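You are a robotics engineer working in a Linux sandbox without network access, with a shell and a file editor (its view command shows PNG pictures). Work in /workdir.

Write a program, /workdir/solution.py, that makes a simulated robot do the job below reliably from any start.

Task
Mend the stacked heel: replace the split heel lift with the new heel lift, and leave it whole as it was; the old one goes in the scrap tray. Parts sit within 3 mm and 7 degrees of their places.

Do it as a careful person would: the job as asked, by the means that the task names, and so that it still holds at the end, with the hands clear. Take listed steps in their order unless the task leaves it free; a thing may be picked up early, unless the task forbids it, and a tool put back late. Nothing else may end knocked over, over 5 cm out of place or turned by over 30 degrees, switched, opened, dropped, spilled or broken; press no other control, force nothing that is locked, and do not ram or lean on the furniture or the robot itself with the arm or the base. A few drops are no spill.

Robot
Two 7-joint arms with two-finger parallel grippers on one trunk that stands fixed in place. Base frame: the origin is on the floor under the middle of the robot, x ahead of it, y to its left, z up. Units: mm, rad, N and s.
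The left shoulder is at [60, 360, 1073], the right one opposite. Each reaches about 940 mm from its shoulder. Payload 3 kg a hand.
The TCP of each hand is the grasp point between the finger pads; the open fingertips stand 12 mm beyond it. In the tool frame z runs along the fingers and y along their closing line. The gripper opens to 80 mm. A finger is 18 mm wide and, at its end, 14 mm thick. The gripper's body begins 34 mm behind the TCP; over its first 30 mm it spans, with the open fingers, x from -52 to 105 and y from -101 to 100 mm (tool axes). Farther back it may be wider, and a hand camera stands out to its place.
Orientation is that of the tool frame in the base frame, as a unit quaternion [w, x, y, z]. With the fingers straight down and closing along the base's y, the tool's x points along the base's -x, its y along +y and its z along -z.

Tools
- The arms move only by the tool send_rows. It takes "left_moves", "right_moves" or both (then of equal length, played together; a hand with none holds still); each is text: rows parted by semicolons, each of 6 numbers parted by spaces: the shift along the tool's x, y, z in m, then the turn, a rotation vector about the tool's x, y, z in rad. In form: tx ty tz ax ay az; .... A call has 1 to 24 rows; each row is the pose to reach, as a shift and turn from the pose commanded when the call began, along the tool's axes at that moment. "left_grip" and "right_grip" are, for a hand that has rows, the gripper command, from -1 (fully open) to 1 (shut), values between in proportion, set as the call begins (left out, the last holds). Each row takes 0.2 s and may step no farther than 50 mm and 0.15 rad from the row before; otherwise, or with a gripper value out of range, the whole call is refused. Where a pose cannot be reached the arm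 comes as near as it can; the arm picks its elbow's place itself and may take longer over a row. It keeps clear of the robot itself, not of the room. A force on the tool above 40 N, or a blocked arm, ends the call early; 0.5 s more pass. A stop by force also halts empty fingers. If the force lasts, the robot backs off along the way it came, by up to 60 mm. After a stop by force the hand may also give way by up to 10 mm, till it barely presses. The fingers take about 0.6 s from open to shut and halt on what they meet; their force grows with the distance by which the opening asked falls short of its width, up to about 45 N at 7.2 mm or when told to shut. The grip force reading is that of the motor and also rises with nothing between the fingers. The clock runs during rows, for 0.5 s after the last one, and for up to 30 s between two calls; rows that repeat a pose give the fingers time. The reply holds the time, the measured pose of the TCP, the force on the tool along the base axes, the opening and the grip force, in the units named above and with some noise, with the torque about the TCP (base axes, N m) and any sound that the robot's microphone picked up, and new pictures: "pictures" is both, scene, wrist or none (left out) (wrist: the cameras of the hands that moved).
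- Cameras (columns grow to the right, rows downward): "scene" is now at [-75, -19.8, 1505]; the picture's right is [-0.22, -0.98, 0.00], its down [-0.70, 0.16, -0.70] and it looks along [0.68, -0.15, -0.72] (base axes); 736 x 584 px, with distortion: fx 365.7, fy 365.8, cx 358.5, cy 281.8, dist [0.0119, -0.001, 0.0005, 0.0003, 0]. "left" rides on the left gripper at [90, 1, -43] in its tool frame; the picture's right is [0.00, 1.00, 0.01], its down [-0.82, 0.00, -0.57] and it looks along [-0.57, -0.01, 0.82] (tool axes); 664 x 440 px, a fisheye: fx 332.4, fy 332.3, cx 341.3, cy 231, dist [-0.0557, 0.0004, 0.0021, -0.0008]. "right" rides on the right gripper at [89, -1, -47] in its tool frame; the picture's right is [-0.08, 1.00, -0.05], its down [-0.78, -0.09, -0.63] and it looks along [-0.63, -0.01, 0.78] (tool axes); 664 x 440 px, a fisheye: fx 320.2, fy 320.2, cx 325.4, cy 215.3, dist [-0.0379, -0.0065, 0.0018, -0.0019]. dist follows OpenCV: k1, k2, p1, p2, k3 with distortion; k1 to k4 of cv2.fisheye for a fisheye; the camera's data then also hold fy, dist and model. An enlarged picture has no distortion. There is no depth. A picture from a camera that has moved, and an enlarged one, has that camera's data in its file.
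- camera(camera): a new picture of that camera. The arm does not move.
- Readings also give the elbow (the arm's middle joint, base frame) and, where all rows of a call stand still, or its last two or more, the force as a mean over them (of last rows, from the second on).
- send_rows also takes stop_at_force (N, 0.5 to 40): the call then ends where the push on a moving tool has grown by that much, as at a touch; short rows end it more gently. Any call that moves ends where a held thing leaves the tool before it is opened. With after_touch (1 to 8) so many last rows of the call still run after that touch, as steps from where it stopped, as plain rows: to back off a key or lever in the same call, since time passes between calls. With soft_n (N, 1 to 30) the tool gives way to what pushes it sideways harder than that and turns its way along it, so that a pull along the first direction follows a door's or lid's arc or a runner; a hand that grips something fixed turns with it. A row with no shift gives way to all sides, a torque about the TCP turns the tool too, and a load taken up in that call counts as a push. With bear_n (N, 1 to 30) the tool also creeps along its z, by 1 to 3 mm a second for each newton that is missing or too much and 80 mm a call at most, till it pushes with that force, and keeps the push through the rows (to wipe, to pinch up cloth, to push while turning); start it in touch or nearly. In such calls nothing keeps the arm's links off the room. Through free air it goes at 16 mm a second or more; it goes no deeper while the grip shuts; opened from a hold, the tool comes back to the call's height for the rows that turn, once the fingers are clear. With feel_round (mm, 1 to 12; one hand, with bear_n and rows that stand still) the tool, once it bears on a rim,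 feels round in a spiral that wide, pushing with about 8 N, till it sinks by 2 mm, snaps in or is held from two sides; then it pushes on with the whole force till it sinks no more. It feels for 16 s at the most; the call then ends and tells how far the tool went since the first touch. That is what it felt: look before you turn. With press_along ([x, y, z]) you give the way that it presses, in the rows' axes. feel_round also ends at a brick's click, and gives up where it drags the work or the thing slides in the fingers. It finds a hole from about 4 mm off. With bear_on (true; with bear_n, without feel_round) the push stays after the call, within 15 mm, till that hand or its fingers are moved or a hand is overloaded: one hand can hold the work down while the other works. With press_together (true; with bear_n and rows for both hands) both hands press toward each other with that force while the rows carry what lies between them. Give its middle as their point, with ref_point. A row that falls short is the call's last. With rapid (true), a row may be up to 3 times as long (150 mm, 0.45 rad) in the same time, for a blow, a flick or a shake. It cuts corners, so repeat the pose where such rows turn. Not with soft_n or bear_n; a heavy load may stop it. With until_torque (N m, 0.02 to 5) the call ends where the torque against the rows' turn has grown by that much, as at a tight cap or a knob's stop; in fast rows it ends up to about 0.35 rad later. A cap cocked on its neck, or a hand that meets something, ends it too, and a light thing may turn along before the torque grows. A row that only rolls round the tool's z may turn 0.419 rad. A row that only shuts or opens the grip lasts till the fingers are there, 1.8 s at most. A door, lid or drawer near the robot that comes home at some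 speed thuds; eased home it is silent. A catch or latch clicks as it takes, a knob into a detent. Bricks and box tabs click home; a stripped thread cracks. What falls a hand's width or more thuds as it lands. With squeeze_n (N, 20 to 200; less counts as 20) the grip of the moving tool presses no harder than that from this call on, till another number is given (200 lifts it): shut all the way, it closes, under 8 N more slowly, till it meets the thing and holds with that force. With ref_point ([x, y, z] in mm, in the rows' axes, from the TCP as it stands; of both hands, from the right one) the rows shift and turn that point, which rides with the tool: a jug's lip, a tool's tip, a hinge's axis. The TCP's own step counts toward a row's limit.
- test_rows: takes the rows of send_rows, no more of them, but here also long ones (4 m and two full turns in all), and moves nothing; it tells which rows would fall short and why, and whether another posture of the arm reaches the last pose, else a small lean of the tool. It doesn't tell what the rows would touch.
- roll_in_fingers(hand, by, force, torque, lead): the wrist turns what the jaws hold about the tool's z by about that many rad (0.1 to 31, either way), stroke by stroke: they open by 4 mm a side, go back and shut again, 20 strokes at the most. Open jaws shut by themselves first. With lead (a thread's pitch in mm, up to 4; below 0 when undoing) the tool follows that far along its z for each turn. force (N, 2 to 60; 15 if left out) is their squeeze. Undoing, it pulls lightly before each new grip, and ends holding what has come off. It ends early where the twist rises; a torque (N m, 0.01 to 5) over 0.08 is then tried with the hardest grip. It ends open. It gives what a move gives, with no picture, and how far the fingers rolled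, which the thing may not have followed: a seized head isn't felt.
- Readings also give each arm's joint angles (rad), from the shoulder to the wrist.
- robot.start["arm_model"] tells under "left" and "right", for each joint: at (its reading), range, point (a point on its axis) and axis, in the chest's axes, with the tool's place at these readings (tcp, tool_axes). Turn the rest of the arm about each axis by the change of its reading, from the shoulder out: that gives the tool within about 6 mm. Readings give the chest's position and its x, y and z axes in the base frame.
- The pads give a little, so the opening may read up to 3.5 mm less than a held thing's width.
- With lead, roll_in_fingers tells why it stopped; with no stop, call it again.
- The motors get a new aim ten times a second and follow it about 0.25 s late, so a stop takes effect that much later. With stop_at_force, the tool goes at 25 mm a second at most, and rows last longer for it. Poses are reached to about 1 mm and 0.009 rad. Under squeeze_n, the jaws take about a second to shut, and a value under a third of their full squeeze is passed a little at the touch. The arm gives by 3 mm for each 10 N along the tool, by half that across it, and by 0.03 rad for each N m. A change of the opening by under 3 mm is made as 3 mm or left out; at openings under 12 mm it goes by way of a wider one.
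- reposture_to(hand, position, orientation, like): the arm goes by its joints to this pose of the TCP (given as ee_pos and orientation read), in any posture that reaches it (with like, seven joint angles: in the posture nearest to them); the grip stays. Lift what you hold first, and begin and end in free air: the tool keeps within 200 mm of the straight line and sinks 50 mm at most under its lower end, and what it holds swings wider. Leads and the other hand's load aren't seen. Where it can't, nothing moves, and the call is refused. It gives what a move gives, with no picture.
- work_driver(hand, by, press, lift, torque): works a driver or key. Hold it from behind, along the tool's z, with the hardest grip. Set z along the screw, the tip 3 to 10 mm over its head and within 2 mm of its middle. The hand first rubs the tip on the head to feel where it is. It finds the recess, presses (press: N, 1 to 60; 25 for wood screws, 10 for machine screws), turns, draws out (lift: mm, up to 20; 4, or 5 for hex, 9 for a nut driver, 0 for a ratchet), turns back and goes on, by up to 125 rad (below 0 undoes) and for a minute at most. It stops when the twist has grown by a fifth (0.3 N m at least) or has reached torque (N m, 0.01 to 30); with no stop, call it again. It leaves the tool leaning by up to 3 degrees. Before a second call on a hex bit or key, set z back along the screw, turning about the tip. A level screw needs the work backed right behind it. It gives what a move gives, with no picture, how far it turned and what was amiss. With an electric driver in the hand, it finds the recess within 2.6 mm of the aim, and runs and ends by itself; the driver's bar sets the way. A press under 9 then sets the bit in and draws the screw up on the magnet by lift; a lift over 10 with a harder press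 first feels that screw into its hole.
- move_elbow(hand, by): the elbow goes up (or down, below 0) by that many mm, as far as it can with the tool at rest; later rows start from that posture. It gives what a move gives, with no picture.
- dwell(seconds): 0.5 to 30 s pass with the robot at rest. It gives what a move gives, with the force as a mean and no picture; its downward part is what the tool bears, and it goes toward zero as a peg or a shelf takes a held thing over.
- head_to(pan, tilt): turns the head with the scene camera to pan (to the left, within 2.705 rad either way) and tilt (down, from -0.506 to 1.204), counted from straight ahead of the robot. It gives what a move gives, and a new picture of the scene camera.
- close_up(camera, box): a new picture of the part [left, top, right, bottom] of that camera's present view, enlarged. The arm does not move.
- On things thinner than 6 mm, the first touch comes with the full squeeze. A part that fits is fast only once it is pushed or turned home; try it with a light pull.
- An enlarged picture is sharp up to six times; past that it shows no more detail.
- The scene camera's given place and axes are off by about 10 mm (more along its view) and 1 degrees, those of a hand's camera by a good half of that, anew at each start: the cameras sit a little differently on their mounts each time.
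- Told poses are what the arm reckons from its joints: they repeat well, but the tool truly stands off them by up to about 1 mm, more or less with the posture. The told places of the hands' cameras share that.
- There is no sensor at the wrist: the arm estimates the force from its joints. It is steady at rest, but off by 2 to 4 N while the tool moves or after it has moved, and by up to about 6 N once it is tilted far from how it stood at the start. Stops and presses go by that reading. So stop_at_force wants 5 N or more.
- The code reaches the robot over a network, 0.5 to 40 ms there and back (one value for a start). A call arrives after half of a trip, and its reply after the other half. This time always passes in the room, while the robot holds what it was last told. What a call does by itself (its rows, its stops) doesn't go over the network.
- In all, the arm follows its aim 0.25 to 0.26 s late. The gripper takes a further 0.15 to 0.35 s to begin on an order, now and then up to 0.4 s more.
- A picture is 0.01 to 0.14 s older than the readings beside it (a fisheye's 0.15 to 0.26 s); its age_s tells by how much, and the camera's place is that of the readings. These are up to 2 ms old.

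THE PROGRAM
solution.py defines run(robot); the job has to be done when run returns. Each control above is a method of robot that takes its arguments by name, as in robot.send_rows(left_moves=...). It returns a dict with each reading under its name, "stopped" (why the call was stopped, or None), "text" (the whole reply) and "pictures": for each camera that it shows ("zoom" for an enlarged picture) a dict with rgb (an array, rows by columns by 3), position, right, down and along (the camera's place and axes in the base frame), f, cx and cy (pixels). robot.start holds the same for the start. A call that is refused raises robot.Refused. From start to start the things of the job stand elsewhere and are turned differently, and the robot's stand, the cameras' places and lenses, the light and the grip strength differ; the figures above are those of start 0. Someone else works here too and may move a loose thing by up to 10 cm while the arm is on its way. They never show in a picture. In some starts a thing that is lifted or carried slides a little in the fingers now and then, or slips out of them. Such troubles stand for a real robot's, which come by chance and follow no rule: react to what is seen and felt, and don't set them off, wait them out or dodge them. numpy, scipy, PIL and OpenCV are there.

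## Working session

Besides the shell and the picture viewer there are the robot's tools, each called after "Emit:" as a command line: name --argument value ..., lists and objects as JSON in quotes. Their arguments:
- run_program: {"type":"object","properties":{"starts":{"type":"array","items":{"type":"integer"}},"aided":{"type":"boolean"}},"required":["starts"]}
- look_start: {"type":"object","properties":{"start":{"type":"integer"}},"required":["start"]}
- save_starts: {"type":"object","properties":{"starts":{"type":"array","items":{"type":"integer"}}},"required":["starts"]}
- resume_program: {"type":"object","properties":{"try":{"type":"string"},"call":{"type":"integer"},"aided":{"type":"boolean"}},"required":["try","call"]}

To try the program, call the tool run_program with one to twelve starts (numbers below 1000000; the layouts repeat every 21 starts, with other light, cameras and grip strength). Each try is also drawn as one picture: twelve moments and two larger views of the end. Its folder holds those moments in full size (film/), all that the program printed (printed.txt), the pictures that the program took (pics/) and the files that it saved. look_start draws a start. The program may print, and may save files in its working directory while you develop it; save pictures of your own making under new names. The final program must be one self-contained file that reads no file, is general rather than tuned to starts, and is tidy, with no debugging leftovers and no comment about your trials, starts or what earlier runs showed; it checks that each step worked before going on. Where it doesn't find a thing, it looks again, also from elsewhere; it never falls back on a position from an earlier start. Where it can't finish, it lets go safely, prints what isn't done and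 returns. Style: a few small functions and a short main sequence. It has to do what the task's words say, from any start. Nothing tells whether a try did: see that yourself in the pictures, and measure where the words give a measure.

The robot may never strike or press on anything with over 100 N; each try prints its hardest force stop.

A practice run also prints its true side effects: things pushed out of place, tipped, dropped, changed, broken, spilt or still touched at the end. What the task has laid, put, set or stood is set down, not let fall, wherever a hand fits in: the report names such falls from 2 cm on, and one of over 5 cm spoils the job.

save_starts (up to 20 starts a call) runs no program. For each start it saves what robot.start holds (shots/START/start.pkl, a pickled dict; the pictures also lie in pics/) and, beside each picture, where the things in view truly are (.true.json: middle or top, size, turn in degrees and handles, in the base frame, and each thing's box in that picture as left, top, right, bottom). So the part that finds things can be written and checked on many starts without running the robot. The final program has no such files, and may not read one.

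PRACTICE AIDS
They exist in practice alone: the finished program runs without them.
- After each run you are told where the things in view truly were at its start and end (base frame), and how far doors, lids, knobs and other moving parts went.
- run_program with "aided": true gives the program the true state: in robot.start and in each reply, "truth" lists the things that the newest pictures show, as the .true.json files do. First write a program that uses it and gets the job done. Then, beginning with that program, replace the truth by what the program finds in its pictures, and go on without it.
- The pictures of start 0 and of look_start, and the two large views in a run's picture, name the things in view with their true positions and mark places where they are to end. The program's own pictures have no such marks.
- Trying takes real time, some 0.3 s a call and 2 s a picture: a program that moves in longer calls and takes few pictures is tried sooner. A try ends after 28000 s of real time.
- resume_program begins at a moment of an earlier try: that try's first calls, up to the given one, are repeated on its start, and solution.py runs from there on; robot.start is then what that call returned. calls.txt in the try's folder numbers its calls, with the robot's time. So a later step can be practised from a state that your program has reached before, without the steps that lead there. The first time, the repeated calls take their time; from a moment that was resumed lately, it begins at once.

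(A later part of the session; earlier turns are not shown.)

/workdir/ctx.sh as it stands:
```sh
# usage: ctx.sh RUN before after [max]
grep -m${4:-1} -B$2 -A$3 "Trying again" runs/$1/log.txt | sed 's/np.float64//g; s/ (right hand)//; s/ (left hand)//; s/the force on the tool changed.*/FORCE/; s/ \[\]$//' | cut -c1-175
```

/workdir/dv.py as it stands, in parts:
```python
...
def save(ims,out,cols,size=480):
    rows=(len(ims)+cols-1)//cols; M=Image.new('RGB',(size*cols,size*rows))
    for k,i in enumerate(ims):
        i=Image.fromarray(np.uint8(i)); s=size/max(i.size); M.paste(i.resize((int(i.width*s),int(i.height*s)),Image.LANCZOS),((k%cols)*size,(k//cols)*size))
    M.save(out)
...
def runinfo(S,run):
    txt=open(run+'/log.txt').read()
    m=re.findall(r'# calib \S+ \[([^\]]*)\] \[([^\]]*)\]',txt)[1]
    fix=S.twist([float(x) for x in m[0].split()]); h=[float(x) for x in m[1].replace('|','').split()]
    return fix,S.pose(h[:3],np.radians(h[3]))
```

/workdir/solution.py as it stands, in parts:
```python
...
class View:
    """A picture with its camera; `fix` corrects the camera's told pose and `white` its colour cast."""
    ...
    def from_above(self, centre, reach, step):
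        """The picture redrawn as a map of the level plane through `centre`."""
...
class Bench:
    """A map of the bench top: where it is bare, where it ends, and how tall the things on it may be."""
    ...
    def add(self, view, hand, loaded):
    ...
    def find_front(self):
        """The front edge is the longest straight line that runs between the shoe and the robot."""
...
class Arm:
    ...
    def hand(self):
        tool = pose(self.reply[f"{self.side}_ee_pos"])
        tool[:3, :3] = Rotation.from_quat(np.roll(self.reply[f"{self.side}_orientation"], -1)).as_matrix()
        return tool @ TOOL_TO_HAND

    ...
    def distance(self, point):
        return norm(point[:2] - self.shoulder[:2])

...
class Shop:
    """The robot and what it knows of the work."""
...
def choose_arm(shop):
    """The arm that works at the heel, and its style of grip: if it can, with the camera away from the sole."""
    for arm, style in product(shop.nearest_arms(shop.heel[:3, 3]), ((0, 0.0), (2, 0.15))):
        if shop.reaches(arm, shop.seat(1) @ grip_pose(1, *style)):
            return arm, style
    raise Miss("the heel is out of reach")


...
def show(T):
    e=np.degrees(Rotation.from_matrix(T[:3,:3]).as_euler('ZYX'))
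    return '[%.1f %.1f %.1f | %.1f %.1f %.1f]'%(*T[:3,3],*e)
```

Emit:
run_program --starts '[175,114,1001,1002,1003,1004,1005,1006,1007,1008,1009,1010]'

```text
start 175: the program ran to its end; ended at 480 s after 211 calls; force stops 0; side effects: none; picture: runs/031_start175/film.png
truly, at the start (base frame, mm): heel lift middle [712.0, 224.0, 835.0], turned -51.0 degrees; new heel lift middle [470.0, 502.0, 744.0], turned -98.0 degrees; heel lift middle [713.0, 222.0, 855.0], turned -51.0 degrees; heel lift middle [714.0, 222.0, 865.0], turned -51.0 degrees; rubber heel tip middle [714.0, 221.0, 875.0], turned -51.0 degrees; split heel lift middle [713.0, 223.0, 845.0], turned -51.0 degrees; heel scrap top [845.0, 26.0, 729.0], turned -29.0 degrees; steamer filler cap middle [834.0, 558.0, 897.0], turned -87.0 degrees; lift rest middle [470.0, 503.0, 732.0], turned -98.0 degrees; mobile phone middle [590.0, 510.0, 729.0], turned -2.0 degrees; bobble remover power middle [714.0, 648.0, 802.0], slid to 0.0 (shut 0.0, open 14.0)
truly, at the end (base frame, mm): heel lift middle [712.0, 224.0, 835.0], turned -51.0 degrees; new heel lift middle [713.0, 223.0, 845.0], turned -51.0 degrees; heel lift middle [714.0, 222.0, 855.0], turned -52.0 degrees; heel lift middle [714.0, 222.0, 865.0], turned -51.0 degrees; rubber heel tip middle [714.0, 221.0, 875.0], turned -51.0 degrees; split heel lift middle [800.0, 17.0, 734.0], turned 58.0 degrees; heel scrap top [806.0, 24.0, 729.0], turned -30.0 degrees; lift rest middle [470.0, 503.0, 732.0], turned -98.0 degrees; mobile phone middle [590.0, 510.0, 729.0], turned -2.0 degrees
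truly, parts that move: bobble remover power slides from 0 (shut) to 14 (open) mm: 0 at the start, 0 to 0 on the way, 0 at the end; battery charger switch slides from 0 (shut) to 14 (open) mm: 0 at the start, 0 to 0 on the way, 0 at the end; punch lever turns from 0 (shut) to 35 (open) degrees: -0 at the start, -0 to -0 on the way, -0 at the end; cell charger lid turns from 0 (shut) to 105 (open) degrees: 95 at the start, 95 to 95 on the way, 95 at the end
The heel is mended.

start 114: the program ran to its end; ended at 582 s after 292 calls; force stops 0; side effects: none; picture: runs/031_start114/film.png
truly, at the start (base frame, mm): heel lift middle [312.0, 702.0, 828.0], turned -1.0 degrees; heel lift middle [314.0, 702.0, 848.0], turned -1.0 degrees; heel lift middle [315.0, 702.0, 858.0], turned -1.0 degrees; rubber heel tip middle [316.0, 702.0, 868.0], turned -1.0 degrees; split heel lift middle [313.0, 702.0, 838.0], turned -1.0 degrees; heel scrap top [551.0, 696.0, 722.0], turned -7.0 degrees
truly, at the end (base frame, mm): heel lift middle [312.0, 702.0, 828.0], turned -1.0 degrees; new heel lift middle [313.0, 702.0, 838.0], turned -1.0 degrees; heel lift middle [314.0, 702.0, 848.0], turned -1.0 degrees; heel lift middle [315.0, 702.0, 858.0], turned -1.0 degrees; rubber heel tip middle [316.0, 702.0, 868.0], turned -1.0 degrees; split heel lift middle [554.0, 692.0, 727.0], turned 32.0 degrees; heel scrap top [554.0, 693.0, 722.0], turned -7.0 degrees
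truly, parts that move: battery charger switch slides from 0 (shut) to 14 (open) mm: 0 at the start, 0 to 0 on the way, 0 at the end; bobble remover power slides from 0 (shut) to 14 (open) mm: -0 at the start, -0 to -0 on the way, -0 at the end; punch lever turns from 0 (shut) to 35 (open) degrees: -0 at the start, -0 to -0 on the way, -0 at the end; label printer print button slides from 0 (shut) to 3 (open) mm: -0 at the start, -0 to -0 on the way, -0 at the end; label printer power button slides from 0 (shut) to 3 (open) mm: -0 at the start, -0 to -0 on the way, -0 at the end; cell charger lid turns from 0 (shut) to 105 (open) degrees: 102.5 at the start, 102.5 to 102.5 on the way, 102.5 at the end; cordless clothes steamer power slides from 0 (shut) to 14 (open) mm: 0 at the start, 0 to 0 on the way, 0 at the end
 6 (left hand): the held thing left the tool; the commanded pose
T: the left hand  row 6 (left hand): the held thing left the tool; the commanded pose
T: the left hand  row 6 (left hand): the held thing left the tool; the commanded pose
T: the left hand  row 6 (left hand): the held thing left the tool; the commanded pose
T: the left hand  row 6 (left hand): the held thing left the tool; the commanded pose
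T: the left hand  row 6 (left hand): the held thing left the tool; the commanded pose
T: the left hand  row 15 (left hand): the held thing left the tool; the commanded pos
The heel is mended.

start 1001: the program ran to its end; ended at 500 s after 220 calls; force stops 0; side effects: none; picture: runs/031_start1001/film.png
truly, at the start (base frame, mm): heel lift middle [745.0, -246.0, 833.0], turned -87.0 degrees; new heel lift middle [636.0, 46.0, 742.0], turned -115.0 degrees; heel lift middle [746.0, -248.0, 853.0], turned -87.0 degrees; heel lift middle [746.0, -249.0, 863.0], turned -87.0 degrees; rubber heel tip middle [746.0, -250.0, 873.0], turned -87.0 degrees; split heel lift middle [746.0, -247.0, 843.0], turned -87.0 degrees; heel scrap top [669.0, -601.0, 727.0], turned -77.0 degrees; lift rest middle [636.0, 46.0, 730.0], turned -115.0 degrees
truly, at the end (base frame, mm): heel lift middle [746.0, -246.0, 833.0], turned -87.0 degrees; new heel lift middle [746.0, -247.0, 843.0], turned -87.0 degrees; heel lift middle [746.0, -248.0, 853.0], turned -87.0 degrees; heel lift middle [745.0, -249.0, 863.0], turned -87.0 degrees; rubber heel tip middle [746.0, -250.0, 873.0], turned -87.0 degrees; split heel lift middle [667.0, -603.0, 732.0], turned 28.0 degrees; heel scrap top [669.0, -601.0, 727.0], turned -77.0 degrees
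truly, parts that move: battery charger switch slides from 0 (shut) to 14 (open) mm: 0 at the start, 0 to 0 on the way, 0 at the end; bobble remover power slides from 0 (shut) to 14 (open) mm: -0 at the start, -0 to -0 on the way, -0 at the end; cell charger lid turns from 0 (shut) to 105 (open) degrees: 99 at the start, 99 to 99 on the way, 99 at the end
The heel is mended.

start 1002: the program ran to its end; ended at 511 s after 221 calls; force stops 0; side effects: none; picture: runs/031_start1002/film.png
truly, at the start (base frame, mm): heel lift middle [721.0, -269.0, 832.0], turned -85.0 degrees; new heel lift middle [699.0, -653.0, 741.0], turned -136.0 degrees; heel lift middle [721.0, -270.0, 852.0], turned -85.0 degrees; heel lift middle [721.0, -271.0, 862.0], turned -85.0 degrees; rubber heel tip middle [721.0, -272.0, 872.0], turned -85.0 degrees; split heel lift middle [721.0, -270.0, 842.0], turned -85.0 degrees; heel scrap top [656.0, 42.0, 726.0], turned -79.0 degrees; scrap tray middle [656.0, 42.0, 735.0], turned -79.0 degrees; scooter battery middle [829.0, -155.0, 774.0], turned -99.0 degrees; mobile phone middle [809.0, 48.0, 726.0], turned 0.0 degrees; steamer filler cap middle [995.0, -71.0, 894.0], turned -112.0 degrees; bobble remover power middle [930.0, 87.0, 799.0], slid to -0.0 (shut 0.0, open 14.0); bobble remover middle [948.0, 67.0, 757.0], turned -125.0 degrees
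truly, at the end (base frame, mm): heel lift middle [720.0, -268.0, 832.0], turned -85.0 degrees; new heel lift middle [721.0, -269.0, 842.0], turned -85.0 degrees; heel lift middle [720.0, -270.0, 852.0], turned -85.0 degrees; heel lift middle [720.0, -271.0, 862.0], turned -85.0 degrees; rubber heel tip middle [721.0, -272.0, 872.0], turned -85.0 degrees; split heel lift middle [652.0, 39.0, 731.0], turned -3.0 degrees; heel scrap top [656.0, 42.0, 726.0], turned -79.0 degrees
truly, parts that move: bobble remover power slides from 0 (shut) to 14 (open) mm: -0 at the start, -0 to -0 on the way, -0 at the end; battery charger switch slides from 0 (shut) to 14 (open) mm: 0 at the start, 0 to 0 on the way, 0 at the end; cell charger lid turns from 0 (shut) to 105 (open) degrees: 96.2 at the start, 96.2 to 96.2 on the way, 96.2 at the end
T: the right hand  row 4 (right hand): the held thing left the tool; the commanded po
The heel is mended.

start 1003: the program ran to its end; ended at 538 s after 239 calls; force stops 0; side effects: none; picture: runs/031_start1003/film.png
truly, at the start (base frame, mm): heel lift middle [716.0, -301.0, 839.0], turned -93.0 degrees; new heel lift middle [759.0, 78.0, 749.0], turned 137.0 degrees; heel lift middle [716.0, -303.0, 859.0], turned -93.0 degrees; heel lift middle [716.0, -304.0, 869.0], turned -93.0 degrees; rubber heel tip middle [716.0, -305.0, 879.0], turned -93.0 degrees; split heel lift middle [716.0, -302.0, 849.0], turned -93.0 degrees; heel scrap top [628.0, -550.0, 733.0], turned -70.0 degrees; scrap tray middle [628.0, -550.0, 742.0], turned -70.0 degrees
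truly, at the end (base frame, mm): heel lift middle [716.0, -301.0, 839.0], turned -93.0 degrees; new heel lift middle [716.0, -302.0, 849.0], turned -93.0 degrees; heel lift middle [716.0, -303.0, 859.0], turned -93.0 degrees; heel lift middle [716.0, -304.0, 869.0], turned -93.0 degrees; rubber heel tip middle [716.0, -305.0, 879.0], turned -93.0 degrees; split heel lift middle [615.0, -548.0, 738.0], turned 20.0 degrees; heel scrap top [628.0, -550.0, 733.0], turned -70.0 degrees; scrap tray middle [628.0, -550.0, 742.0], turned -70.0 degrees
truly, parts that move: battery charger switch slides from 0 (shut) to 14 (open) mm: 0 at the start, 0 to 0 on the way, 0 at the end; cell charger lid turns from 0 (shut) to 105 (open) degrees: 105 at the start, 105 to 105 on the way, 105 at the end; bobble remover power slides from 0 (shut) to 14 (open) mm: -0 at the start, -0 to -0 on the way, -0 at the end; label printer print button slides from 0 (shut) to 3 (open) mm: -0 at the start, -0 to -0 on the way, -0 at the end; cordless clothes steamer power slides from 0 (shut) to 14 (open) mm: 0 at the start, 0 to 0 on the way, 0 at the end
The heel is mended.

start 1004: the program ran to its end; ended at 486 s after 142 calls; force stops 1, the hardest at 40 N; side effects: none; picture: runs/031_start1004/film.png
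truly, at the start (base frame, mm): heel lift middle [776.0, -305.0, 829.0], turned -85.0 degrees; new heel lift middle [640.0, 68.0, 739.0], turned -124.0 degrees; heel lift middle [776.0, -307.0, 849.0], turned -85.0 degrees; heel lift middle [776.0, -308.0, 859.0], turned -85.0 degrees; rubber heel tip middle [776.0, -309.0, 870.0], turned -85.0 degrees; split heel lift middle [776.0, -306.0, 839.0], turned -85.0 degrees; heel scrap top [802.0, -638.0, 723.0], turned -96.0 degrees; lift rest middle [650.0, 68.0, 727.0], turned -114.0 degrees
truly, at the end (base frame, mm): heel lift middle [776.0, -305.0, 829.0], turned -85.0 degrees; new heel lift middle [640.0, 68.0, 739.0], turned -124.0 degrees; heel lift middle [776.0, -307.0, 849.0], turned -85.0 degrees; heel lift middle [776.0, -308.0, 859.0], turned -85.0 degrees; rubber heel tip middle [800.0, -238.0, 730.0], turned -135.0 degrees; split heel lift middle [776.0, -306.0, 839.0], turned -85.0 degrees; heel scrap top [802.0, -638.0, 723.0], turned -96.0 degrees
truly, parts that move: bobble remover power slides from 0 (shut) to 14 (open) mm: -0 at the start, -0 to -0 on the way, -0 at the end; battery charger switch slides from 0 (shut) to 14 (open) mm: 0 at the start, 0 to 0 on the way, 0 at the end; cell charger lid turns from 0 (shut) to 105 (open) degrees: 100 at the start, 100 to 100 on the way, 100 at the end
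13 (right hand): the force on the tool changed by as much as w
T: the right hand  row 13 (right hand): the force on the tool changed by as much as w
T: the right hand  row 13 (right hand): the force on the tool changed by as much as w
T: the right hand  row 12 (right hand): the force on the tool changed by as much as w
T: the right hand  row 17 (right hand): the force on the tool changed by as much as w
T: the right hand  row 13 (right hand): the force on the tool changed by as much as w
T: the rubber tip had to be drawn into the open first
The heel is not mended: could not park the rubber tip

start 1005: the program ran to its end; ended at 882 s after 310 calls; force stops 0; side effects: heel tip on the floor; picture: runs/031_start1005/film.png
truly, at the start (base frame, mm): heel lift middle [674.0, -335.0, 840.0], turned -95.0 degrees; new heel lift middle [707.0, -35.0, 749.0], turned -119.0 degrees; heel lift middle [674.0, -337.0, 860.0], turned -95.0 degrees; heel lift middle [674.0, -338.0, 870.0], turned -95.0 degrees; rubber heel tip middle [674.0, -339.0, 880.0], turned -95.0 degrees; split heel lift middle [674.0, -336.0, 850.0], turned -95.0 degrees; heel scrap top [608.0, -590.0, 734.0], turned -112.0 degrees
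truly, at the end (base frame, mm): heel lift middle [674.0, -335.0, 840.0], turned -95.0 degrees; new heel lift middle [707.0, -35.0, 749.0], turned -119.0 degrees; heel lift middle [674.0, -337.0, 860.0], turned -95.0 degrees; heel lift middle [674.0, -338.0, 870.0], turned -95.0 degrees; rubber heel tip middle [1162.0, -40.0, 15.0], turned -108.0 degrees; split heel lift middle [674.0, -336.0, 850.0], turned -95.0 degrees; heel scrap top [608.0, -590.0, 734.0], turned -112.0 degrees; scrap tray middle [608.0, -590.0, 743.0], turned -112.0 degrees
truly, parts that move: battery charger switch slides from 0 (shut) to 14 (open) mm: 0 at the start, 0 to 0 on the way, 0 at the end; bobble remover power slides from 0 (shut) to 14 (open) mm: 0 at the start, 0 to 0 on the way, 0 at the end; cell charger lid turns from 0 (shut) to 105 (open) degrees: 93.3 at the start, 93.3 to 93.3 on the way, 93.3 at the end; cordless clothes steamer power slides from 0 (shut) to 14 (open) mm: 0 at the start, 0 to 0 on the way, 0 at the end
T: the right hand  row 6 (right hand): the held thing left the tool; the commanded po
T: the right hand  row 6 (right hand): the held thing left the tool; the commanded po
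T: the right hand  row 7 (right hand): the held thing left the tool; the commanded po
T: the rubber tip was not found
T: the rubber tip does not lie as expected
T: the rubber tip was not found
T: the rubber tip was not found
The heel is not mended: the rubber tip was not found

start 1006: the program ran to its end; ended at 511 s after 226 calls; force stops 0; side effects: none; picture: runs/031_start1006/film.png
truly, at the start (base frame, mm): heel lift middle [751.0, -226.0, 838.0], turned -89.0 degrees; new heel lift middle [703.0, -574.0, 747.0], turned 24.0 degrees; heel lift middle [751.0, -228.0, 858.0], turned -89.0 degrees; heel lift middle [751.0, -229.0, 868.0], turned -89.0 degrees; rubber heel tip middle [751.0, -230.0, 878.0], turned -89.0 degrees; split heel lift middle [751.0, -227.0, 848.0], turned -89.0 degrees; heel scrap top [696.0, 22.0, 732.0], turned -84.0 degrees; scrap tray middle [696.0, 22.0, 741.0], turned -84.0 degrees; mobile phone middle [861.0, 84.0, 732.0], turned 17.0 degrees; steamer filler cap middle [1015.0, -25.0, 899.0], turned -103.0 degrees; coin middle [913.0, 184.0, 729.0], turned -88.0 degrees; bobble remover power middle [991.0, 104.0, 804.0], slid to -0.0 (shut 0.0, open 14.0); coin middle [909.0, 237.0, 729.0], turned -52.0 degrees; scooter battery middle [874.0, -141.0, 779.0], turned -90.0 degrees; leather tab middle [877.0, 319.0, 729.0], turned -86.0 degrees; coin middle [942.0, 219.0, 729.0], turned -98.0 degrees
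truly, at the end (base frame, mm): heel lift middle [751.0, -226.0, 838.0], turned -89.0 degrees; new heel lift middle [751.0, -227.0, 848.0], turned -89.0 degrees; heel lift middle [751.0, -228.0, 858.0], turned -88.0 degrees; heel lift middle [751.0, -229.0, 868.0], turned -88.0 degrees; rubber heel tip middle [751.0, -230.0, 878.0], turned -89.0 degrees; split heel lift middle [695.0, 18.0, 737.0], turned -174.0 degrees; heel scrap top [696.0, 22.0, 732.0], turned -84.0 degrees
truly, parts that move: bobble remover power slides from 0 (shut) to 14 (open) mm: -0 at the start, -0 to -0 on the way, -0 at the end; battery charger switch slides from 0 (shut) to 14 (open) mm: 0 at the start, 0 to 0 on the way, 0 at the end; cell charger lid turns from 0 (shut) to 105 (open) degrees: 105 at the start, 105 to 105 on the way, 105 at the end
T: the right hand  row 13 (right hand): the held thing left the tool; the commanded p
The heel is mended.

start 1007: the program ran to its end; ended at 483 s after 217 calls; force stops 0; side effects: none; picture: runs/031_start1007/film.png
truly, at the start (base frame, mm): heel lift middle [778.0, -351.0, 838.0], turned -91.0 degrees; new heel lift middle [794.0, -26.0, 747.0], turned -78.0 degrees; heel lift middle [778.0, -352.0, 858.0], turned -91.0 degrees; heel lift middle [778.0, -353.0, 868.0], turned -91.0 degrees; rubber heel tip middle [778.0, -354.0, 878.0], turned -91.0 degrees; split heel lift middle [778.0, -352.0, 848.0], turned -91.0 degrees; heel scrap top [687.0, -601.0, 732.0], turned -81.0 degrees
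truly, at the end (base frame, mm): heel lift middle [778.0, -350.0, 838.0], turned -91.0 degrees; new heel lift middle [779.0, -352.0, 848.0], turned -91.0 degrees; heel lift middle [778.0, -353.0, 858.0], turned -91.0 degrees; heel lift middle [779.0, -353.0, 868.0], turned -91.0 degrees; rubber heel tip middle [778.0, -354.0, 878.0], turned -91.0 degrees; split heel lift middle [684.0, -615.0, 737.0], turned 54.0 degrees; heel scrap top [687.0, -601.0, 732.0], turned -81.0 degrees
truly, parts that move: battery charger switch slides from 0 (shut) to 14 (open) mm: 0 at the start, 0 to 0 on the way, 0 at the end; bobble remover power slides from 0 (shut) to 14 (open) mm: -0 at the start, -0 to -0 on the way, -0 at the end; cell charger lid turns from 0 (shut) to 105 (open) degrees: 102.5 at the start, 102.5 to 102.5 on the way, 102.5 at the end
The heel is mended.

start 1008: the program ran to its end; ended at 576 s after 250 calls; force stops 0; side effects: none; picture: runs/031_start1008/film.png
truly, at the start (base frame, mm): heel lift middle [723.0, -245.0, 821.0], turned -90.0 degrees; new heel lift middle [635.0, -494.0, 731.0], turned 154.0 degrees; heel lift middle [723.0, -247.0, 841.0], turned -90.0 degrees; heel lift middle [723.0, -248.0, 851.0], turned -90.0 degrees; rubber heel tip middle [723.0, -249.0, 861.0], turned -90.0 degrees; split heel lift middle [723.0, -246.0, 831.0], turned -90.0 degrees; heel scrap top [657.0, -7.0, 715.0], turned -113.0 degrees; scrap tray middle [657.0, -7.0, 724.0], turned -113.0 degrees; lift rest middle [642.0, -494.0, 718.0], turned -124.0 degrees
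truly, at the end (base frame, mm): heel lift middle [723.0, -244.0, 821.0], turned -90.0 degrees; new heel lift middle [723.0, -245.0, 831.0], turned -90.0 degrees; heel lift middle [723.0, -246.0, 841.0], turned -90.0 degrees; heel lift middle [722.0, -247.0, 851.0], turned -90.0 degrees; rubber heel tip middle [723.0, -249.0, 861.0], turned -90.0 degrees; split heel lift middle [649.0, -4.0, 720.0], turned 157.0 degrees; heel scrap top [657.0, -7.0, 715.0], turned -113.0 degrees
truly, parts that move: battery charger switch slides from 0 (shut) to 14 (open) mm: 0 at the start, 0 to 0 on the way, 0 at the end; bobble remover power slides from 0 (shut) to 14 (open) mm: -0 at the start, -0 to -0 on the way, -0 at the end; cell charger lid turns from 0 (shut) to 105 (open) degrees: 95.7 at the start, 95.7 to 95.7 on the way, 95.7 at the end; cordless clothes steamer power slides from 0 (shut) to 14 (open) mm: 0 at the start, 0 to 0 on the way, 0 at the end
T: the rubber tip does not lie as expected
The heel is mended.

start 1009: the program ran to its end; ended at 463 s after 205 calls; force stops 0; side effects: none; picture: runs/031_start1009/film.png
truly, at the start (base frame, mm): heel lift middle [712.0, -259.0, 830.0], turned -88.0 degrees; new heel lift middle [693.0, -74.0, 739.0], turned 144.0 degrees; heel lift middle [712.0, -261.0, 850.0], turned -88.0 degrees; heel lift middle [712.0, -262.0, 860.0], turned -88.0 degrees; rubber heel tip middle [712.0, -263.0, 870.0], turned -88.0 degrees; split heel lift middle [712.0, -260.0, 840.0], turned -88.0 degrees; heel scrap top [691.0, -571.0, 724.0], turned -91.0 degrees; lift rest middle [694.0, -50.0, 727.0], turned -118.0 degrees; mobile phone middle [816.0, 33.0, 724.0], turned 27.0 degrees; steamer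 filler cap middle [977.0, -27.0, 892.0], turned -73.0 degrees; scooter battery middle [864.0, -173.0, 772.0], turned -88.0 degrees
truly, at the end (base frame, mm): heel lift middle [712.0, -259.0, 830.0], turned -88.0 degrees; new heel lift middle [712.0, -260.0, 840.0], turned -88.0 degrees; heel lift middle [713.0, -261.0, 850.0], turned -88.0 degrees; heel lift middle [712.0, -263.0, 860.0], turned -87.0 degrees; rubber heel tip middle [712.0, -263.0, 870.0], turned -87.0 degrees; split heel lift middle [684.0, -586.0, 729.0], turned 44.0 degrees; heel scrap top [691.0, -571.0, 724.0], turned -91.0 degrees
truly, parts that move: bobble remover power slides from 0 (shut) to 14 (open) mm: -0 at the start, -0 to -0 on the way, -0 at the end; battery charger switch slides from 0 (shut) to 14 (open) mm: 0 at the start, 0 to 0 on the way, 0 at the end; cell charger lid turns from 0 (shut) to 105 (open) degrees: 97.6 at the start, 97.6 to 97.6 on the way, 97.6 at the end
The heel is mended.

start 1010: the program ran to its end; ended at 484 s after 206 calls; force stops 0; side effects: none; picture: runs/031_start1010/film.png
truly, at the start (base frame, mm): heel lift middle [716.0, -337.0, 835.0], turned -93.0 degrees; new heel lift middle [640.0, -563.0, 744.0], turned 75.0 degrees; heel lift middle [716.0, -339.0, 854.0], turned -93.0 degrees; heel lift middle [716.0, -340.0, 864.0], turned -93.0 degrees; rubber heel tip middle [716.0, -341.0, 875.0], turned -93.0 degrees; split heel lift middle [716.0, -338.0, 845.0], turned -93.0 degrees; heel scrap top [666.0, -104.0, 729.0], turned 124.0 degrees; scrap tray middle [666.0, -104.0, 738.0], turned 124.0 degrees; mobile phone middle [846.0, -58.0, 729.0], turned -24.0 degrees; scooter battery middle [819.0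, -257.0, 776.0], turned -89.0 degrees; coin middle [899.0, 56.0, 726.0], turned 9.0 degrees; steamer filler cap middle [1009.0, -165.0, 896.0], turned -131.0 degrees; coin middle [894.0, 127.0, 726.0], turned -30.0 degrees; coin middle [928.0, 55.0, 726.0], turned -49.0 degrees; coin middle [936.0, 102.0, 726.0], turned -73.0 degrees; leather tab middle [886.0, 196.0, 726.0], turned -90.0 degrees
truly, at the end (base frame, mm): heel lift middle [716.0, -337.0, 835.0], turned -93.0 degrees; new heel lift middle [716.0, -338.0, 845.0], turned -93.0 degrees; heel lift middle [716.0, -339.0, 854.0], turned -94.0 degrees; heel lift middle [716.0, -340.0, 864.0], turned -93.0 degrees; rubber heel tip middle [716.0, -341.0, 875.0], turned -93.0 degrees; split heel lift middle [655.0, -105.0, 734.0], turned -147.0 degrees; heel scrap top [666.0, -104.0, 729.0], turned 124.0 degrees
truly, parts that move: battery charger switch slides from 0 (shut) to 14 (open) mm: 0 at the start, 0 to 0 on the way, 0 at the end; cell charger lid turns from 0 (shut) to 105 (open) degrees: 105 at the start, 105 to 105 on the way, 105 at the end; cordless clothes steamer power slides from 0 (shut) to 14 (open) mm: 0 at the start, 0 to 0 on the way, 0 at the end; counting money box clear button slides from 0 (shut) to 3 (open) mm: -0 at the start, -0 to -0 on the way, -0 at the end; bobble remover power slides from 0 (shut) to 14 (open) mm: -0 at the start, -0 to -0 on the way, -0 at the end
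The heel is mended.
```

```bash
cd /workdir; n=$(grep -n -m1 "Trying" runs/031_start1004/log.txt | cut -d: -f1); sed -n "$((n-4)),\$p" runs/031_start1004/log.txt | grep -v "^#   fits\|cands" | sed 's/np.float64//g; s/ (right hand)//; s/the force on the tool changed.*/FORCE/; s/ \[\]$//; s/^# right//' | cut -c1-165 | head -90
```

```text
 131.0 [776.6 -310.7 896.1 | -85.1 -0.2 -0.1] -> [776.4 -311.5 896.1 | -85.1 -0.2 -0.1] [-2.3, -1.3, -0.5] 46.4 31.0  ['heard: pop']
# cost 5.9 of 1930 there is no free spot on the bench
# carry [187, 187, 187, 187, 187, 187, 187, 185]
 133.5 [740.9 -185.0 904.6 | -40.1 -0.2 -0.1] -> [748.6 -212.4 905.4 | -49.8 -0.2 -0.2] [-1.0, 2.1, 0.3] 0.0 21.5 stopped in row 6: the held thing left the tool; the
Trying again: the right hand did not arrive (stopped in row 6: the held thing left the tool; the commanded pose is now the measured one)
 135.6 [748.6 -212.4 905.4 | -49.8 -0.2 -0.2] -> [748.3 -212.3 904.9 | -49.8 -0.2 -0.2] [-0.1, 1.4, 0.8] 79.9 0.0 
 136.8 [748.3 -212.3 934.8 | -49.8 -0.2 -0.2] -> [748.0 -212.3 935.9 | -49.8 -0.2 -0.2] [0.4, -0.9, 0.7] 79.9 0.1 
 139.9 [686.0 -150.8 994.8 | 18.5 20.1 -0.0] -> [686.5 -151.3 994.1 | 18.6 19.9 -0.1] [1.6, -1.5, 0.3] 79.9 0.0 
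# again rubber tip 0.73 [799.6 -238.5 726.0 | -134.6 -8.1 -170.7] -0.02 -0.03
# grip 1130.7 right [3.0 0.0 -14.2 | -180.0 8.6 -180.0]
# drag 45.0 ('[749.9 -204.1 750.2 | 60.0 0.0 5.7]', '[-49.5 49.5 0.0 | 0.0 0.0 0.0]', 80)
 150.4 [749.9 -204.1 934.8 | 60.0 0.0 5.7] -> [749.0 -204.3 934.3 | 60.0 0.0 6.1] [-0.5, 0.0, -0.7] 79.9 0.1 
 157.3 [749.9 -204.1 762.2 | 60.0 0.0 5.7] -> [750.7 -203.4 786.5 | 59.8 -0.2 5.2] [0.6, 0.2, 1.3] 79.9 0.0 stopped in row 17: FORCE
Trying again: the right hand did not arrive (stopped in row 17: FORCE
 160.0 [750.7 -203.4 934.8 | 59.8 -0.2 5.2] -> [751.3 -204.2 934.7 | 59.8 -0.1 5.4] [-2.0, 0.1, 1.4] 79.9 0.0 
 162.3 [683.6 -143.8 994.8 | 19.1 20.1 -0.0] -> [683.5 -143.5 994.9 | 19.5 20.2 0.2] [-1.2, -1.4, 3.4] 79.9 0.0 
# again rubber tip 0.72 [800.1 -238.3 725.4 | -134.6 -8.1 -170.6] -0.02 -0.03
# grip 409.9 right [0.5 0.7 -17.0 | 90.0 -34.4 180.0]
# drag 49.2 ('[808.3 -203.1 753.7 | 135.0 40.1 -5.7]', '[-60.6 35.0 0.0 | 0.0 0.0 0.0]', 80)
 173.7 [751.1 -175.8 962.3 | 81.7 14.7 -11.0] -> [751.8 -176.2 961.7 | 81.6 14.7 -10.7] [0.1, -1.4, 3.6] 79.9 0.1 
 176.6 [808.3 -203.1 934.8 | 135.0 40.1 -5.7] -> [808.1 -203.0 935.7 | 135.0 40.5 -6.2] [-0.1, -0.4, 3.6] 79.9 0.0 
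 182.1 [808.3 -203.1 765.7 | 135.0 40.1 -5.7] -> [808.4 -203.3 826.0 | 135.0 40.0 -6.2] [1.1, -0.8, 1.8] 79.9 0.2 stopped in row 13: FORCE
Trying again: the right hand did not arrive (stopped in row 13: FORCE
 184.4 [808.4 -203.3 934.8 | 135.0 40.0 -6.2] -> [808.3 -203.0 934.2 | 134.9 40.1 -5.7] [1.7, 1.4, -0.1] 79.9 0.1 
 187.6 [737.5 -177.9 967.0 | 71.7 12.3 -8.8] -> [738.2 -177.7 967.2 | 71.8 12.1 -8.7] [1.6, 0.0, 1.4] 79.9 0.1 
 190.5 [677.6 -156.6 994.8 | 18.2 20.1 -0.0] -> [677.1 -156.6 994.7 | 18.2 20.2 -0.1] [-0.2, -3.0, 0.9] 79.9 0.1 
# again rubber tip 0.73 [799.7 -238.3 726.0 | -134.6 -8.1 -170.7] -0.02 -0.03
# grip 404.7 right [0.5 0.3 -16.5 | 90.0 -34.4 -180.0]
# drag 57.0 ('[737.5 -217.6 754.5 | 60.0 20.1 5.7]', '[-60.6 35.0 0.0 | 0.0 0.0 0.0]', 80)
 201.2 [737.5 -217.6 934.8 | 60.0 20.1 5.7] -> [737.6 -217.5 934.5 | 60.0 20.0 5.7] [0.1, 0.4, 1.3] 79.9 0.0 
 208.5 [737.5 -217.6 766.5 | 60.0 20.1 5.7] -> [739.0 -218.2 775.3 | 59.1 19.5 4.7] [0.5, -0.8, 1.4] 79.9 0.0 stopped in row 18: FORCE
Trying again: the right hand did not arrive (stopped in row 18: FORCE
 211.5 [739.0 -218.2 934.8 | 59.1 19.5 4.7] -> [738.2 -217.2 936.0 | 59.2 19.6 4.8] [1.7, 0.1, 1.2] 79.9 0.0 
 213.6 [677.0 -156.5 994.8 | 18.3 20.1 0.0] -> [676.7 -156.3 994.2 | 18.3 19.9 -0.3] [0.4, 0.9, 0.2] 79.9 0.1 
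# again rubber tip 0.74 [800.1 -238.4 725.4 | -134.6 -8.0 -170.7] -0.02 -0.03
# grip 1134.1 right [3.2 0.0 -15.7 | -180.0 17.2 -180.0]
# drag 64.8 ('[827.4 -200.7 751.5 | 120.0 40.1 -5.7]', '[-60.6 35.0 0.0 | 0.0 0.0 0.0]', 80)
 227.4 [827.4 -200.7 934.8 | 120.0 40.1 -5.7] -> [827.2 -201.0 934.2 | 120.0 39.8 -5.8] [-0.3, 0.8, 2.6] 79.9 0.0 
 232.8 [827.4 -200.7 763.5 | 120.0 40.1 -5.7] -> [828.3 -200.4 826.1 | 119.7 40.1 -6.2] [0.1, 1.7, 2.5] 79.9 0.1 stopped in row 13: FORCE
Trying again: the right hand did not arrive (stopped in row 13: FORCE
 235.2 [828.3 -200.4 934.8 | 119.7 40.1 -6.2] -> [828.5 -201.1 934.1 | 119.8 40.2 -5.9] [2.3, -0.6, 1.3] 79.9 0.1 
 240.1 [677.5 -156.7 994.8 | 18.2 20.1 -0.0] -> [677.2 -156.3 995.0 | 18.2 20.2 -0.0] [1.7, 0.3, 0.1] 79.9 0.1 
# again rubber tip 0.74 [799.3 -238.2 726.2 | -134.7 -8.2 -170.7] -0.02 -0.03
# grip 403.4 right [0.5 0.3 -16.4 | 90.0 -34.4 180.0]
# drag 63.8 ('[756.0 -217.6 749.7 | -90.0 -17.2 -5.7]', '[-60.6 35.0 0.0 | 0.0 0.0 0.0]', 80)
 252.8 [756.0 -217.6 934.8 | -90.0 -17.2 -5.7] -> [756.6 -217.8 935.0 | -90.1 -17.3 -5.9] [-0.1, 0.8, 1.0] 79.9 0.1 
 259.2 [756.0 -217.6 761.7 | -90.0 -17.2 -5.7] -> [756.9 -217.4 794.7 | -89.9 -17.2 -5.8] [-0.1, 1.5, 2.7] 79.9 0.2 stopped in row 16: the force on the tool passed i
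Trying again: the right hand did not arrive (stopped in row 16: the force on the tool passed its limit at 40 N (the readings are from after the stop); the commanded 
 262.0 [756.9 -217.4 934.8 | -89.9 -17.2 -5.8] -> [757.0 -217.0 935.0 | -90.0 -17.3 -5.9] [1.3, 0.4, 0.8] 79.9 0.1 
 266.1 [676.5 -156.4 994.8 | 18.3 20.1 0.0] -> [676.8 -157.4 994.3 | 18.2 20.1 0.1] [0.5, -1.0, 2.0] 79.9 0.0 
# again rubber tip 0.73 [799.4 -238.2 726.2 | -134.7 -8.3 -170.6] -0.02 -0.03
# grip 404.1 right [0.5 0.3 -16.5 | 90.0 -34.4 180.0]
# drag 67.9 ('[769.5 -181.7 747.7 | 45.0 0.0 5.7]', '[-60.6 35.0 0.0 | 0.0 0.0 0.0]', 80)
 276.8 [769.5 -181.7 934.8 | 45.0 0.0 5.7] -> [768.8 -180.6 934.3 | 45.2 0.1 5.5] [1.4, -0.7, 1.6] 79.9 0.0 
 283.8 [769.5 -181.7 759.7 | 45.0 0.0 5.7] -> [771.0 -181.5 788.2 | 44.8 -0.1 4.9] [-1.4, -1.3, 4.4] 79.9 0.1 stopped in row 17: FORCE
Trying again: the right hand did not arrive (stopped in row 17: FORCE
 286.5 [771.0 -181.5 934.8 | 44.8 -0.1 4.9] -> [771.5 -183.0 934.0 | 44.9 0.1 6.0] [-0.8, 2.8, -0.2] 79.9 0.2 
 288.4 [676.6 -156.4 994.8 | 18.3 20.1 -0.0] -> [676.0 -156.8 994.5 | 18.1 19.9 0.1] [1.4, 0.3, 1.6] 79.9 0.1 
# again rubber tip 0.74 [800.1 -238.7 725.0 | -134.5 -8.0 -170.6] -0.02 -0.03
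# grip 412.3 right [0.5 0.9 -17.3 | 90.0 -34.4 180.0]
# drag 73.9 ('[831.8 -179.4 748.5 | 135.0 40.1 -5.7]', '[-60.6 35.0 0.0 | 0.0 0.0 0.0]', 80)
 299.9 [760.4 -169.1 962.2 | 81.1 14.3 -11.2] -> [760.6 -168.5 963.1 | 81.4 14.3 -11.3] [1.1, 0.0, 2.5] 79.9 0.1 
 302.8 [831.8 -179.4 934.8 | 135.0 40.1 -5.7] -> [831.9 -179.5 934.7 | 135.2 40.4 -5.6] [0.6, 0.7, 0.6] 79.9 0.0 
 308.1 [831.8 -179.4 760.5 | 135.0 40.1 -5.7] -> [831.8 -178.1 827.4 | 135.2 40.0 -5.7] [0.8, -0.7, 3.1] 79.9 0.0 stopped in row 13: FORCE
Trying again: the right hand did not arrive (stopped in row 13: FORCE
 310.4 [831.8 -178.1 934.8 | 135.2 40.0 -5.7] -> [831.4 -179.1 934.2 | 135.0 40.0 -5.8] [0.0, 0.5, 0.7] 79.9 0.0 
 313.6 [748.1 -167.1 967.0 | 71.8 12.2 -8.8] -> [748.6 -167.0 967.7 | 71.7 12.3 -8.8] [0.6, -0.4, 0.7] 79.9 0.0 
 316.5 [677.6 -157.0 994.8 | 18.2 20.1 0.0] -> [677.3 -156.4 994.8 | 18.2 19.9 0.1] [2.1, 0.2, 0.6] 79.9 0.0 
# again rubber tip 0.71 [800.1 -238.4 725.5 | -134.7 -8.1 -170.7] -0.02 -0.03
# grip 409.0 right [0.5 0.6 -16.9 | 90.0 -34.4 180.0]
# drag 92.6 ('[831.2 -207.2 751.6 | -60.0 -17.2 5.7]', '[-60.6 35.0 0.0 | 0.0 0.0 0.0]', 80)
 328.4 [831.2 -207.2 934.8 | -60.0 -17.2 5.7] -> [831.8 -207.5 934.7 | -59.9 -17.2 5.5] [1.0, -0.2, 0.6] 79.9 0.1 
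 333.9 [831.2 -207.2 763.6 | -60.0 -17.2 5.7] -> [831.8 -208.1 824.6 | -60.0 -17.2 6.0] [-0.6, 2.8, 1.2] 79.9 0.1 stopped in row 13: FORCE
Trying again: the right hand did not arrive (stopped in row 13: FORCE
 336.2 [831.8 -208.1 934.8 | -60.0 -17.2 6.0] -> [831.6 -207.8 935.1 | -60.0 -17.2 5.9] [1.0, 1.2, 1.2] 79.9 0.0 
 340.0 [677.5 -156.6 994.8 | 18.2 20.1 -0.0] -> [677.5 -155.9 994.8 | 18.1 19.9 0.0] [0.8, 1.0, 2.5] 79.9 0.1 
# again rubber tip 0.71 [799.5 -238.1 726.0 | -134.7 -8.3 -170.7] -0.02 -0.03
# grip 405.5 right [0.5 0.4 -16.6 | 90.0 -34.4 180.0]
# drag 96.0 ('[830.1 -206.1 752.3 | 120.0 20.1 -5.7]', '[-60.6 35.0 0.0 | 0.0 0.0 0.0]', 80)
 353.0 [830.1 -206.1 934.8 | 120.0 20.1 -5.7] -> [829.6 -206.8 933.7 | 120.2 20.1 -5.3] [0.5, 3.1, 2.0] 79.9 0.1 
 358.4 [830.1 -206.1 764.3 | 120.0 20.1 -5.7] -> [831.5 -205.8 825.1 | 119.9 20.1 -5.8] [1.6, -2.6, 3.5] 79.9 0.6 stopped in row 13: FORCE
Trying again: the right hand did not arrive (stopped in row 13: FORCE
 360.8 [831.5 -205.8 934.8 | 119.9 20.1 -5.8] -> [830.8 -205.9 935.0 | 119.9 20.1 -5.8] [-1.2, 1.7, 1.5] 79.9 0.0 
 365.3 [676.7 -156.3 994.8 | 18.3 20.1 0.0] -> [676.9 -156.0 994.8 | 18.2 20.2 -0.0] [1.8, 0.1, 2.3] 79.9 0.0 
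# again rubber tip 0.72 [799.6 -238.3 726.0 | -134.7 -8.2 -170.7] -0.02 -0.03
# grip 405.4 right [0.5 0.4 -16.6 | 90.0 -34.4 180.0]
# drag 99.7 ('[823.3 -229.7 754.4 | -75.0 -17.2 5.7]', '[-60.6 35.0 0.0 | 0.0 0.0 0.0]', 80)
 378.2 [823.3 -229.7 934.8 | -75.0 -17.2 5.7] -> [823.3 -230.2 934.7 | -74.9 -17.1 5.5] [1.0, -0.8, 0.2] 79.9 0.0 
 383.5 [823.3 -229.7 766.4 | -75.0 -17.2 5.7] -> [824.1 -228.9 824.7 | -75.0 -17.3 6.1] [-0.7, 1.6, 4.4] 79.9 0.2 stopped in row 12: FORCE
Trying again: the right hand did not arrive (stopped in row 12: FORCE
```

View /workdir/runs/031_start1004/film.png

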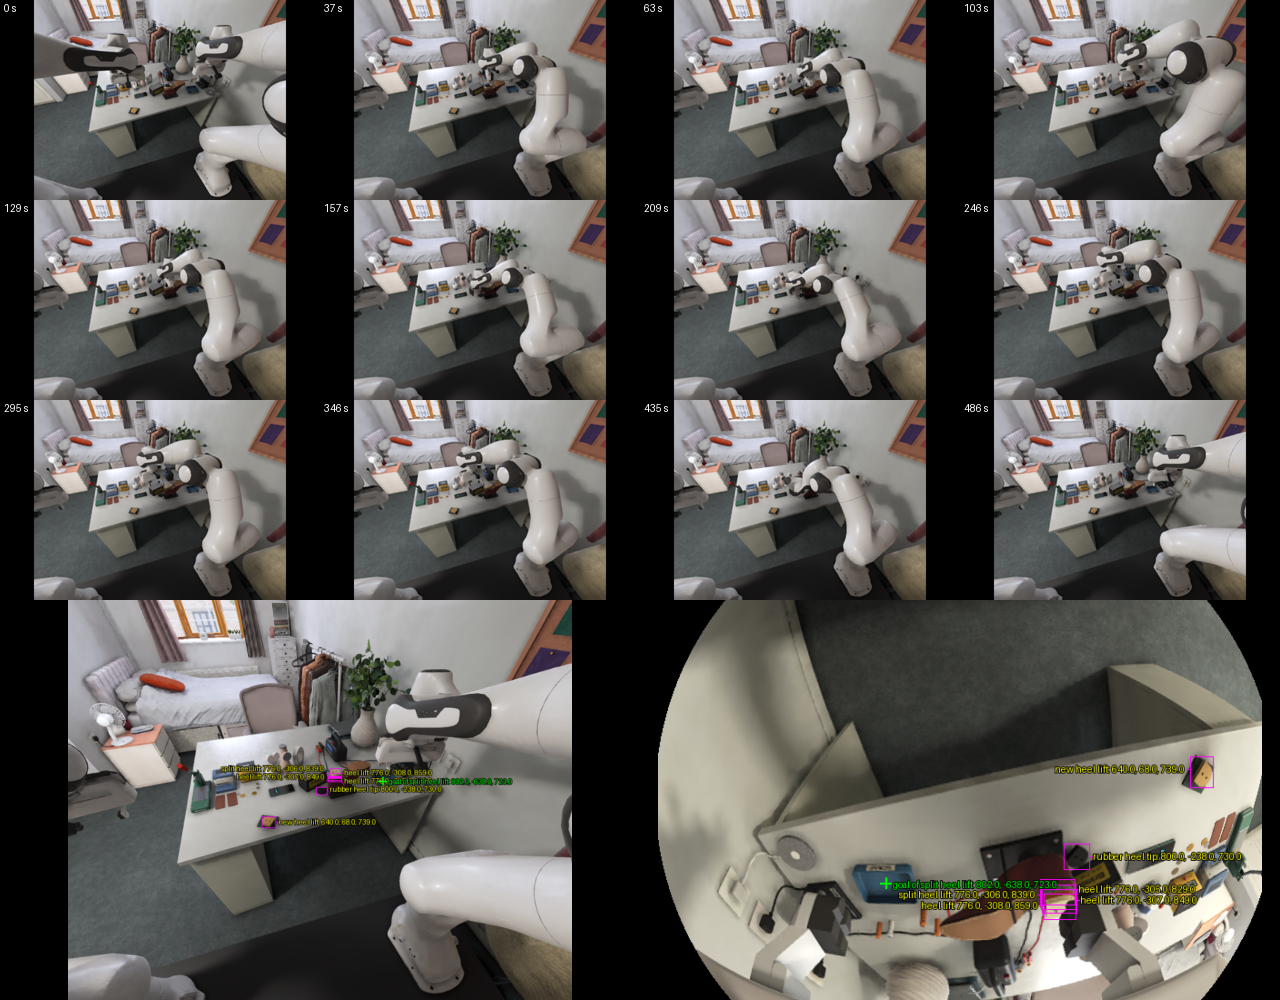

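```bash
cd /workdir && cat > replay.py <<'E'
"""rebuild the bench map of a run from its pictures"""
import sys,pickle,glob,types,numpy as np
from PIL import Image
import solution as S, dv
def load(run,until=1e9):
    run='runs/'+run
    log=pickle.load(open(run+'/log.pkl','rb'))
    files={c:sorted(glob.glob(f'{run}/pics/*_{c}.png'),key=lambda f:int(f.split('/')[-1].split('_')[0])) for c in ['scene','left','right','zoom']}
    fix,heel=dv.runinfo(S,run)
    out=[];now=0;last=log[0][3]
    for n,_,kw,r in log:
        now=r.get('t',now)
        if 'right_ee_pos' in r: last=r
        for c,p in r['pictures'].items():
            if files[c]:
                f=files[c].pop(0)
                if now<=until: p['rgb']=np.array(Image.open(f).convert('RGB')); p['file']=f; out.append((now,n,c,p,last))
    shop=S.Shop(types.SimpleNamespace(start=log[0][3])); shop.heel=heel; shop.main,shop.style=S.choose_arm(shop); shop.main.fix=fix
    return shop,out
def views(shop,out):
    a=shop.main
    for now,n,c,p,last in out:
        if n=='camera' and c==a.side:
            a.reply=last
            if abs(a.hand[2,0])>0.01 or a.distance(a.hand[:3,3])>715 and a.hand[2,3]>shop.clear_z+50: yield now,S.View(p,a.fix),a.hand
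E
cat > t18.py <<'E'
from replay import *
import cv2
shop,out=load(sys.argv[1],float(sys.argv[2])); b=shop.bench=S.Bench(shop.heel)
ims=[]
for now,v,h in views(shop,out):
    print(now,v.picture['file'],S.show(h)); b.add(v,h,False); ims.append(v.picture['rgb'])
b.find_front()
c=slice(280-130,280+130)
plan=v.from_above(b.centre,b.REACH,b.STEP)[0].picture['rgb'][c,c]
dv.save([ims[-1],plan,cv2.applyColorMap(np.uint8(b.tops[c,c]*1.27),cv2.COLORMAP_JET)[...,::-1],ims[2]],'v/a.png',2,560)
E
python3 t18.py 031_start1004 146
```

```text
72.5 runs/031_start1004/pics/038_right.png [574.8 56.7 1064.6 | 38.8 20.4 -0.0]
74.8 runs/031_start1004/pics/040_right.png [657.4 -78.9 1064.4 | 25.2 20.0 0.1]
77.3 runs/031_start1004/pics/042_right.png [714.2 -276.1 1065.8 | 7.2 19.7 -0.0]
80.1 runs/031_start1004/pics/045_right.png [697.8 -529.8 1064.2 | -14.8 20.3 -0.1]
82.4 runs/031_start1004/pics/047_right.png [631.2 -690.3 1065.7 | -30.0 20.0 0.1]
106.1 runs/031_start1004/pics/051_right.png [551.8 82.1 994.4 | 41.8 20.1 -0.3]
139.9 runs/031_start1004/pics/069_right.png [686.5 -151.3 994.1 | 18.6 19.9 -0.1]
```

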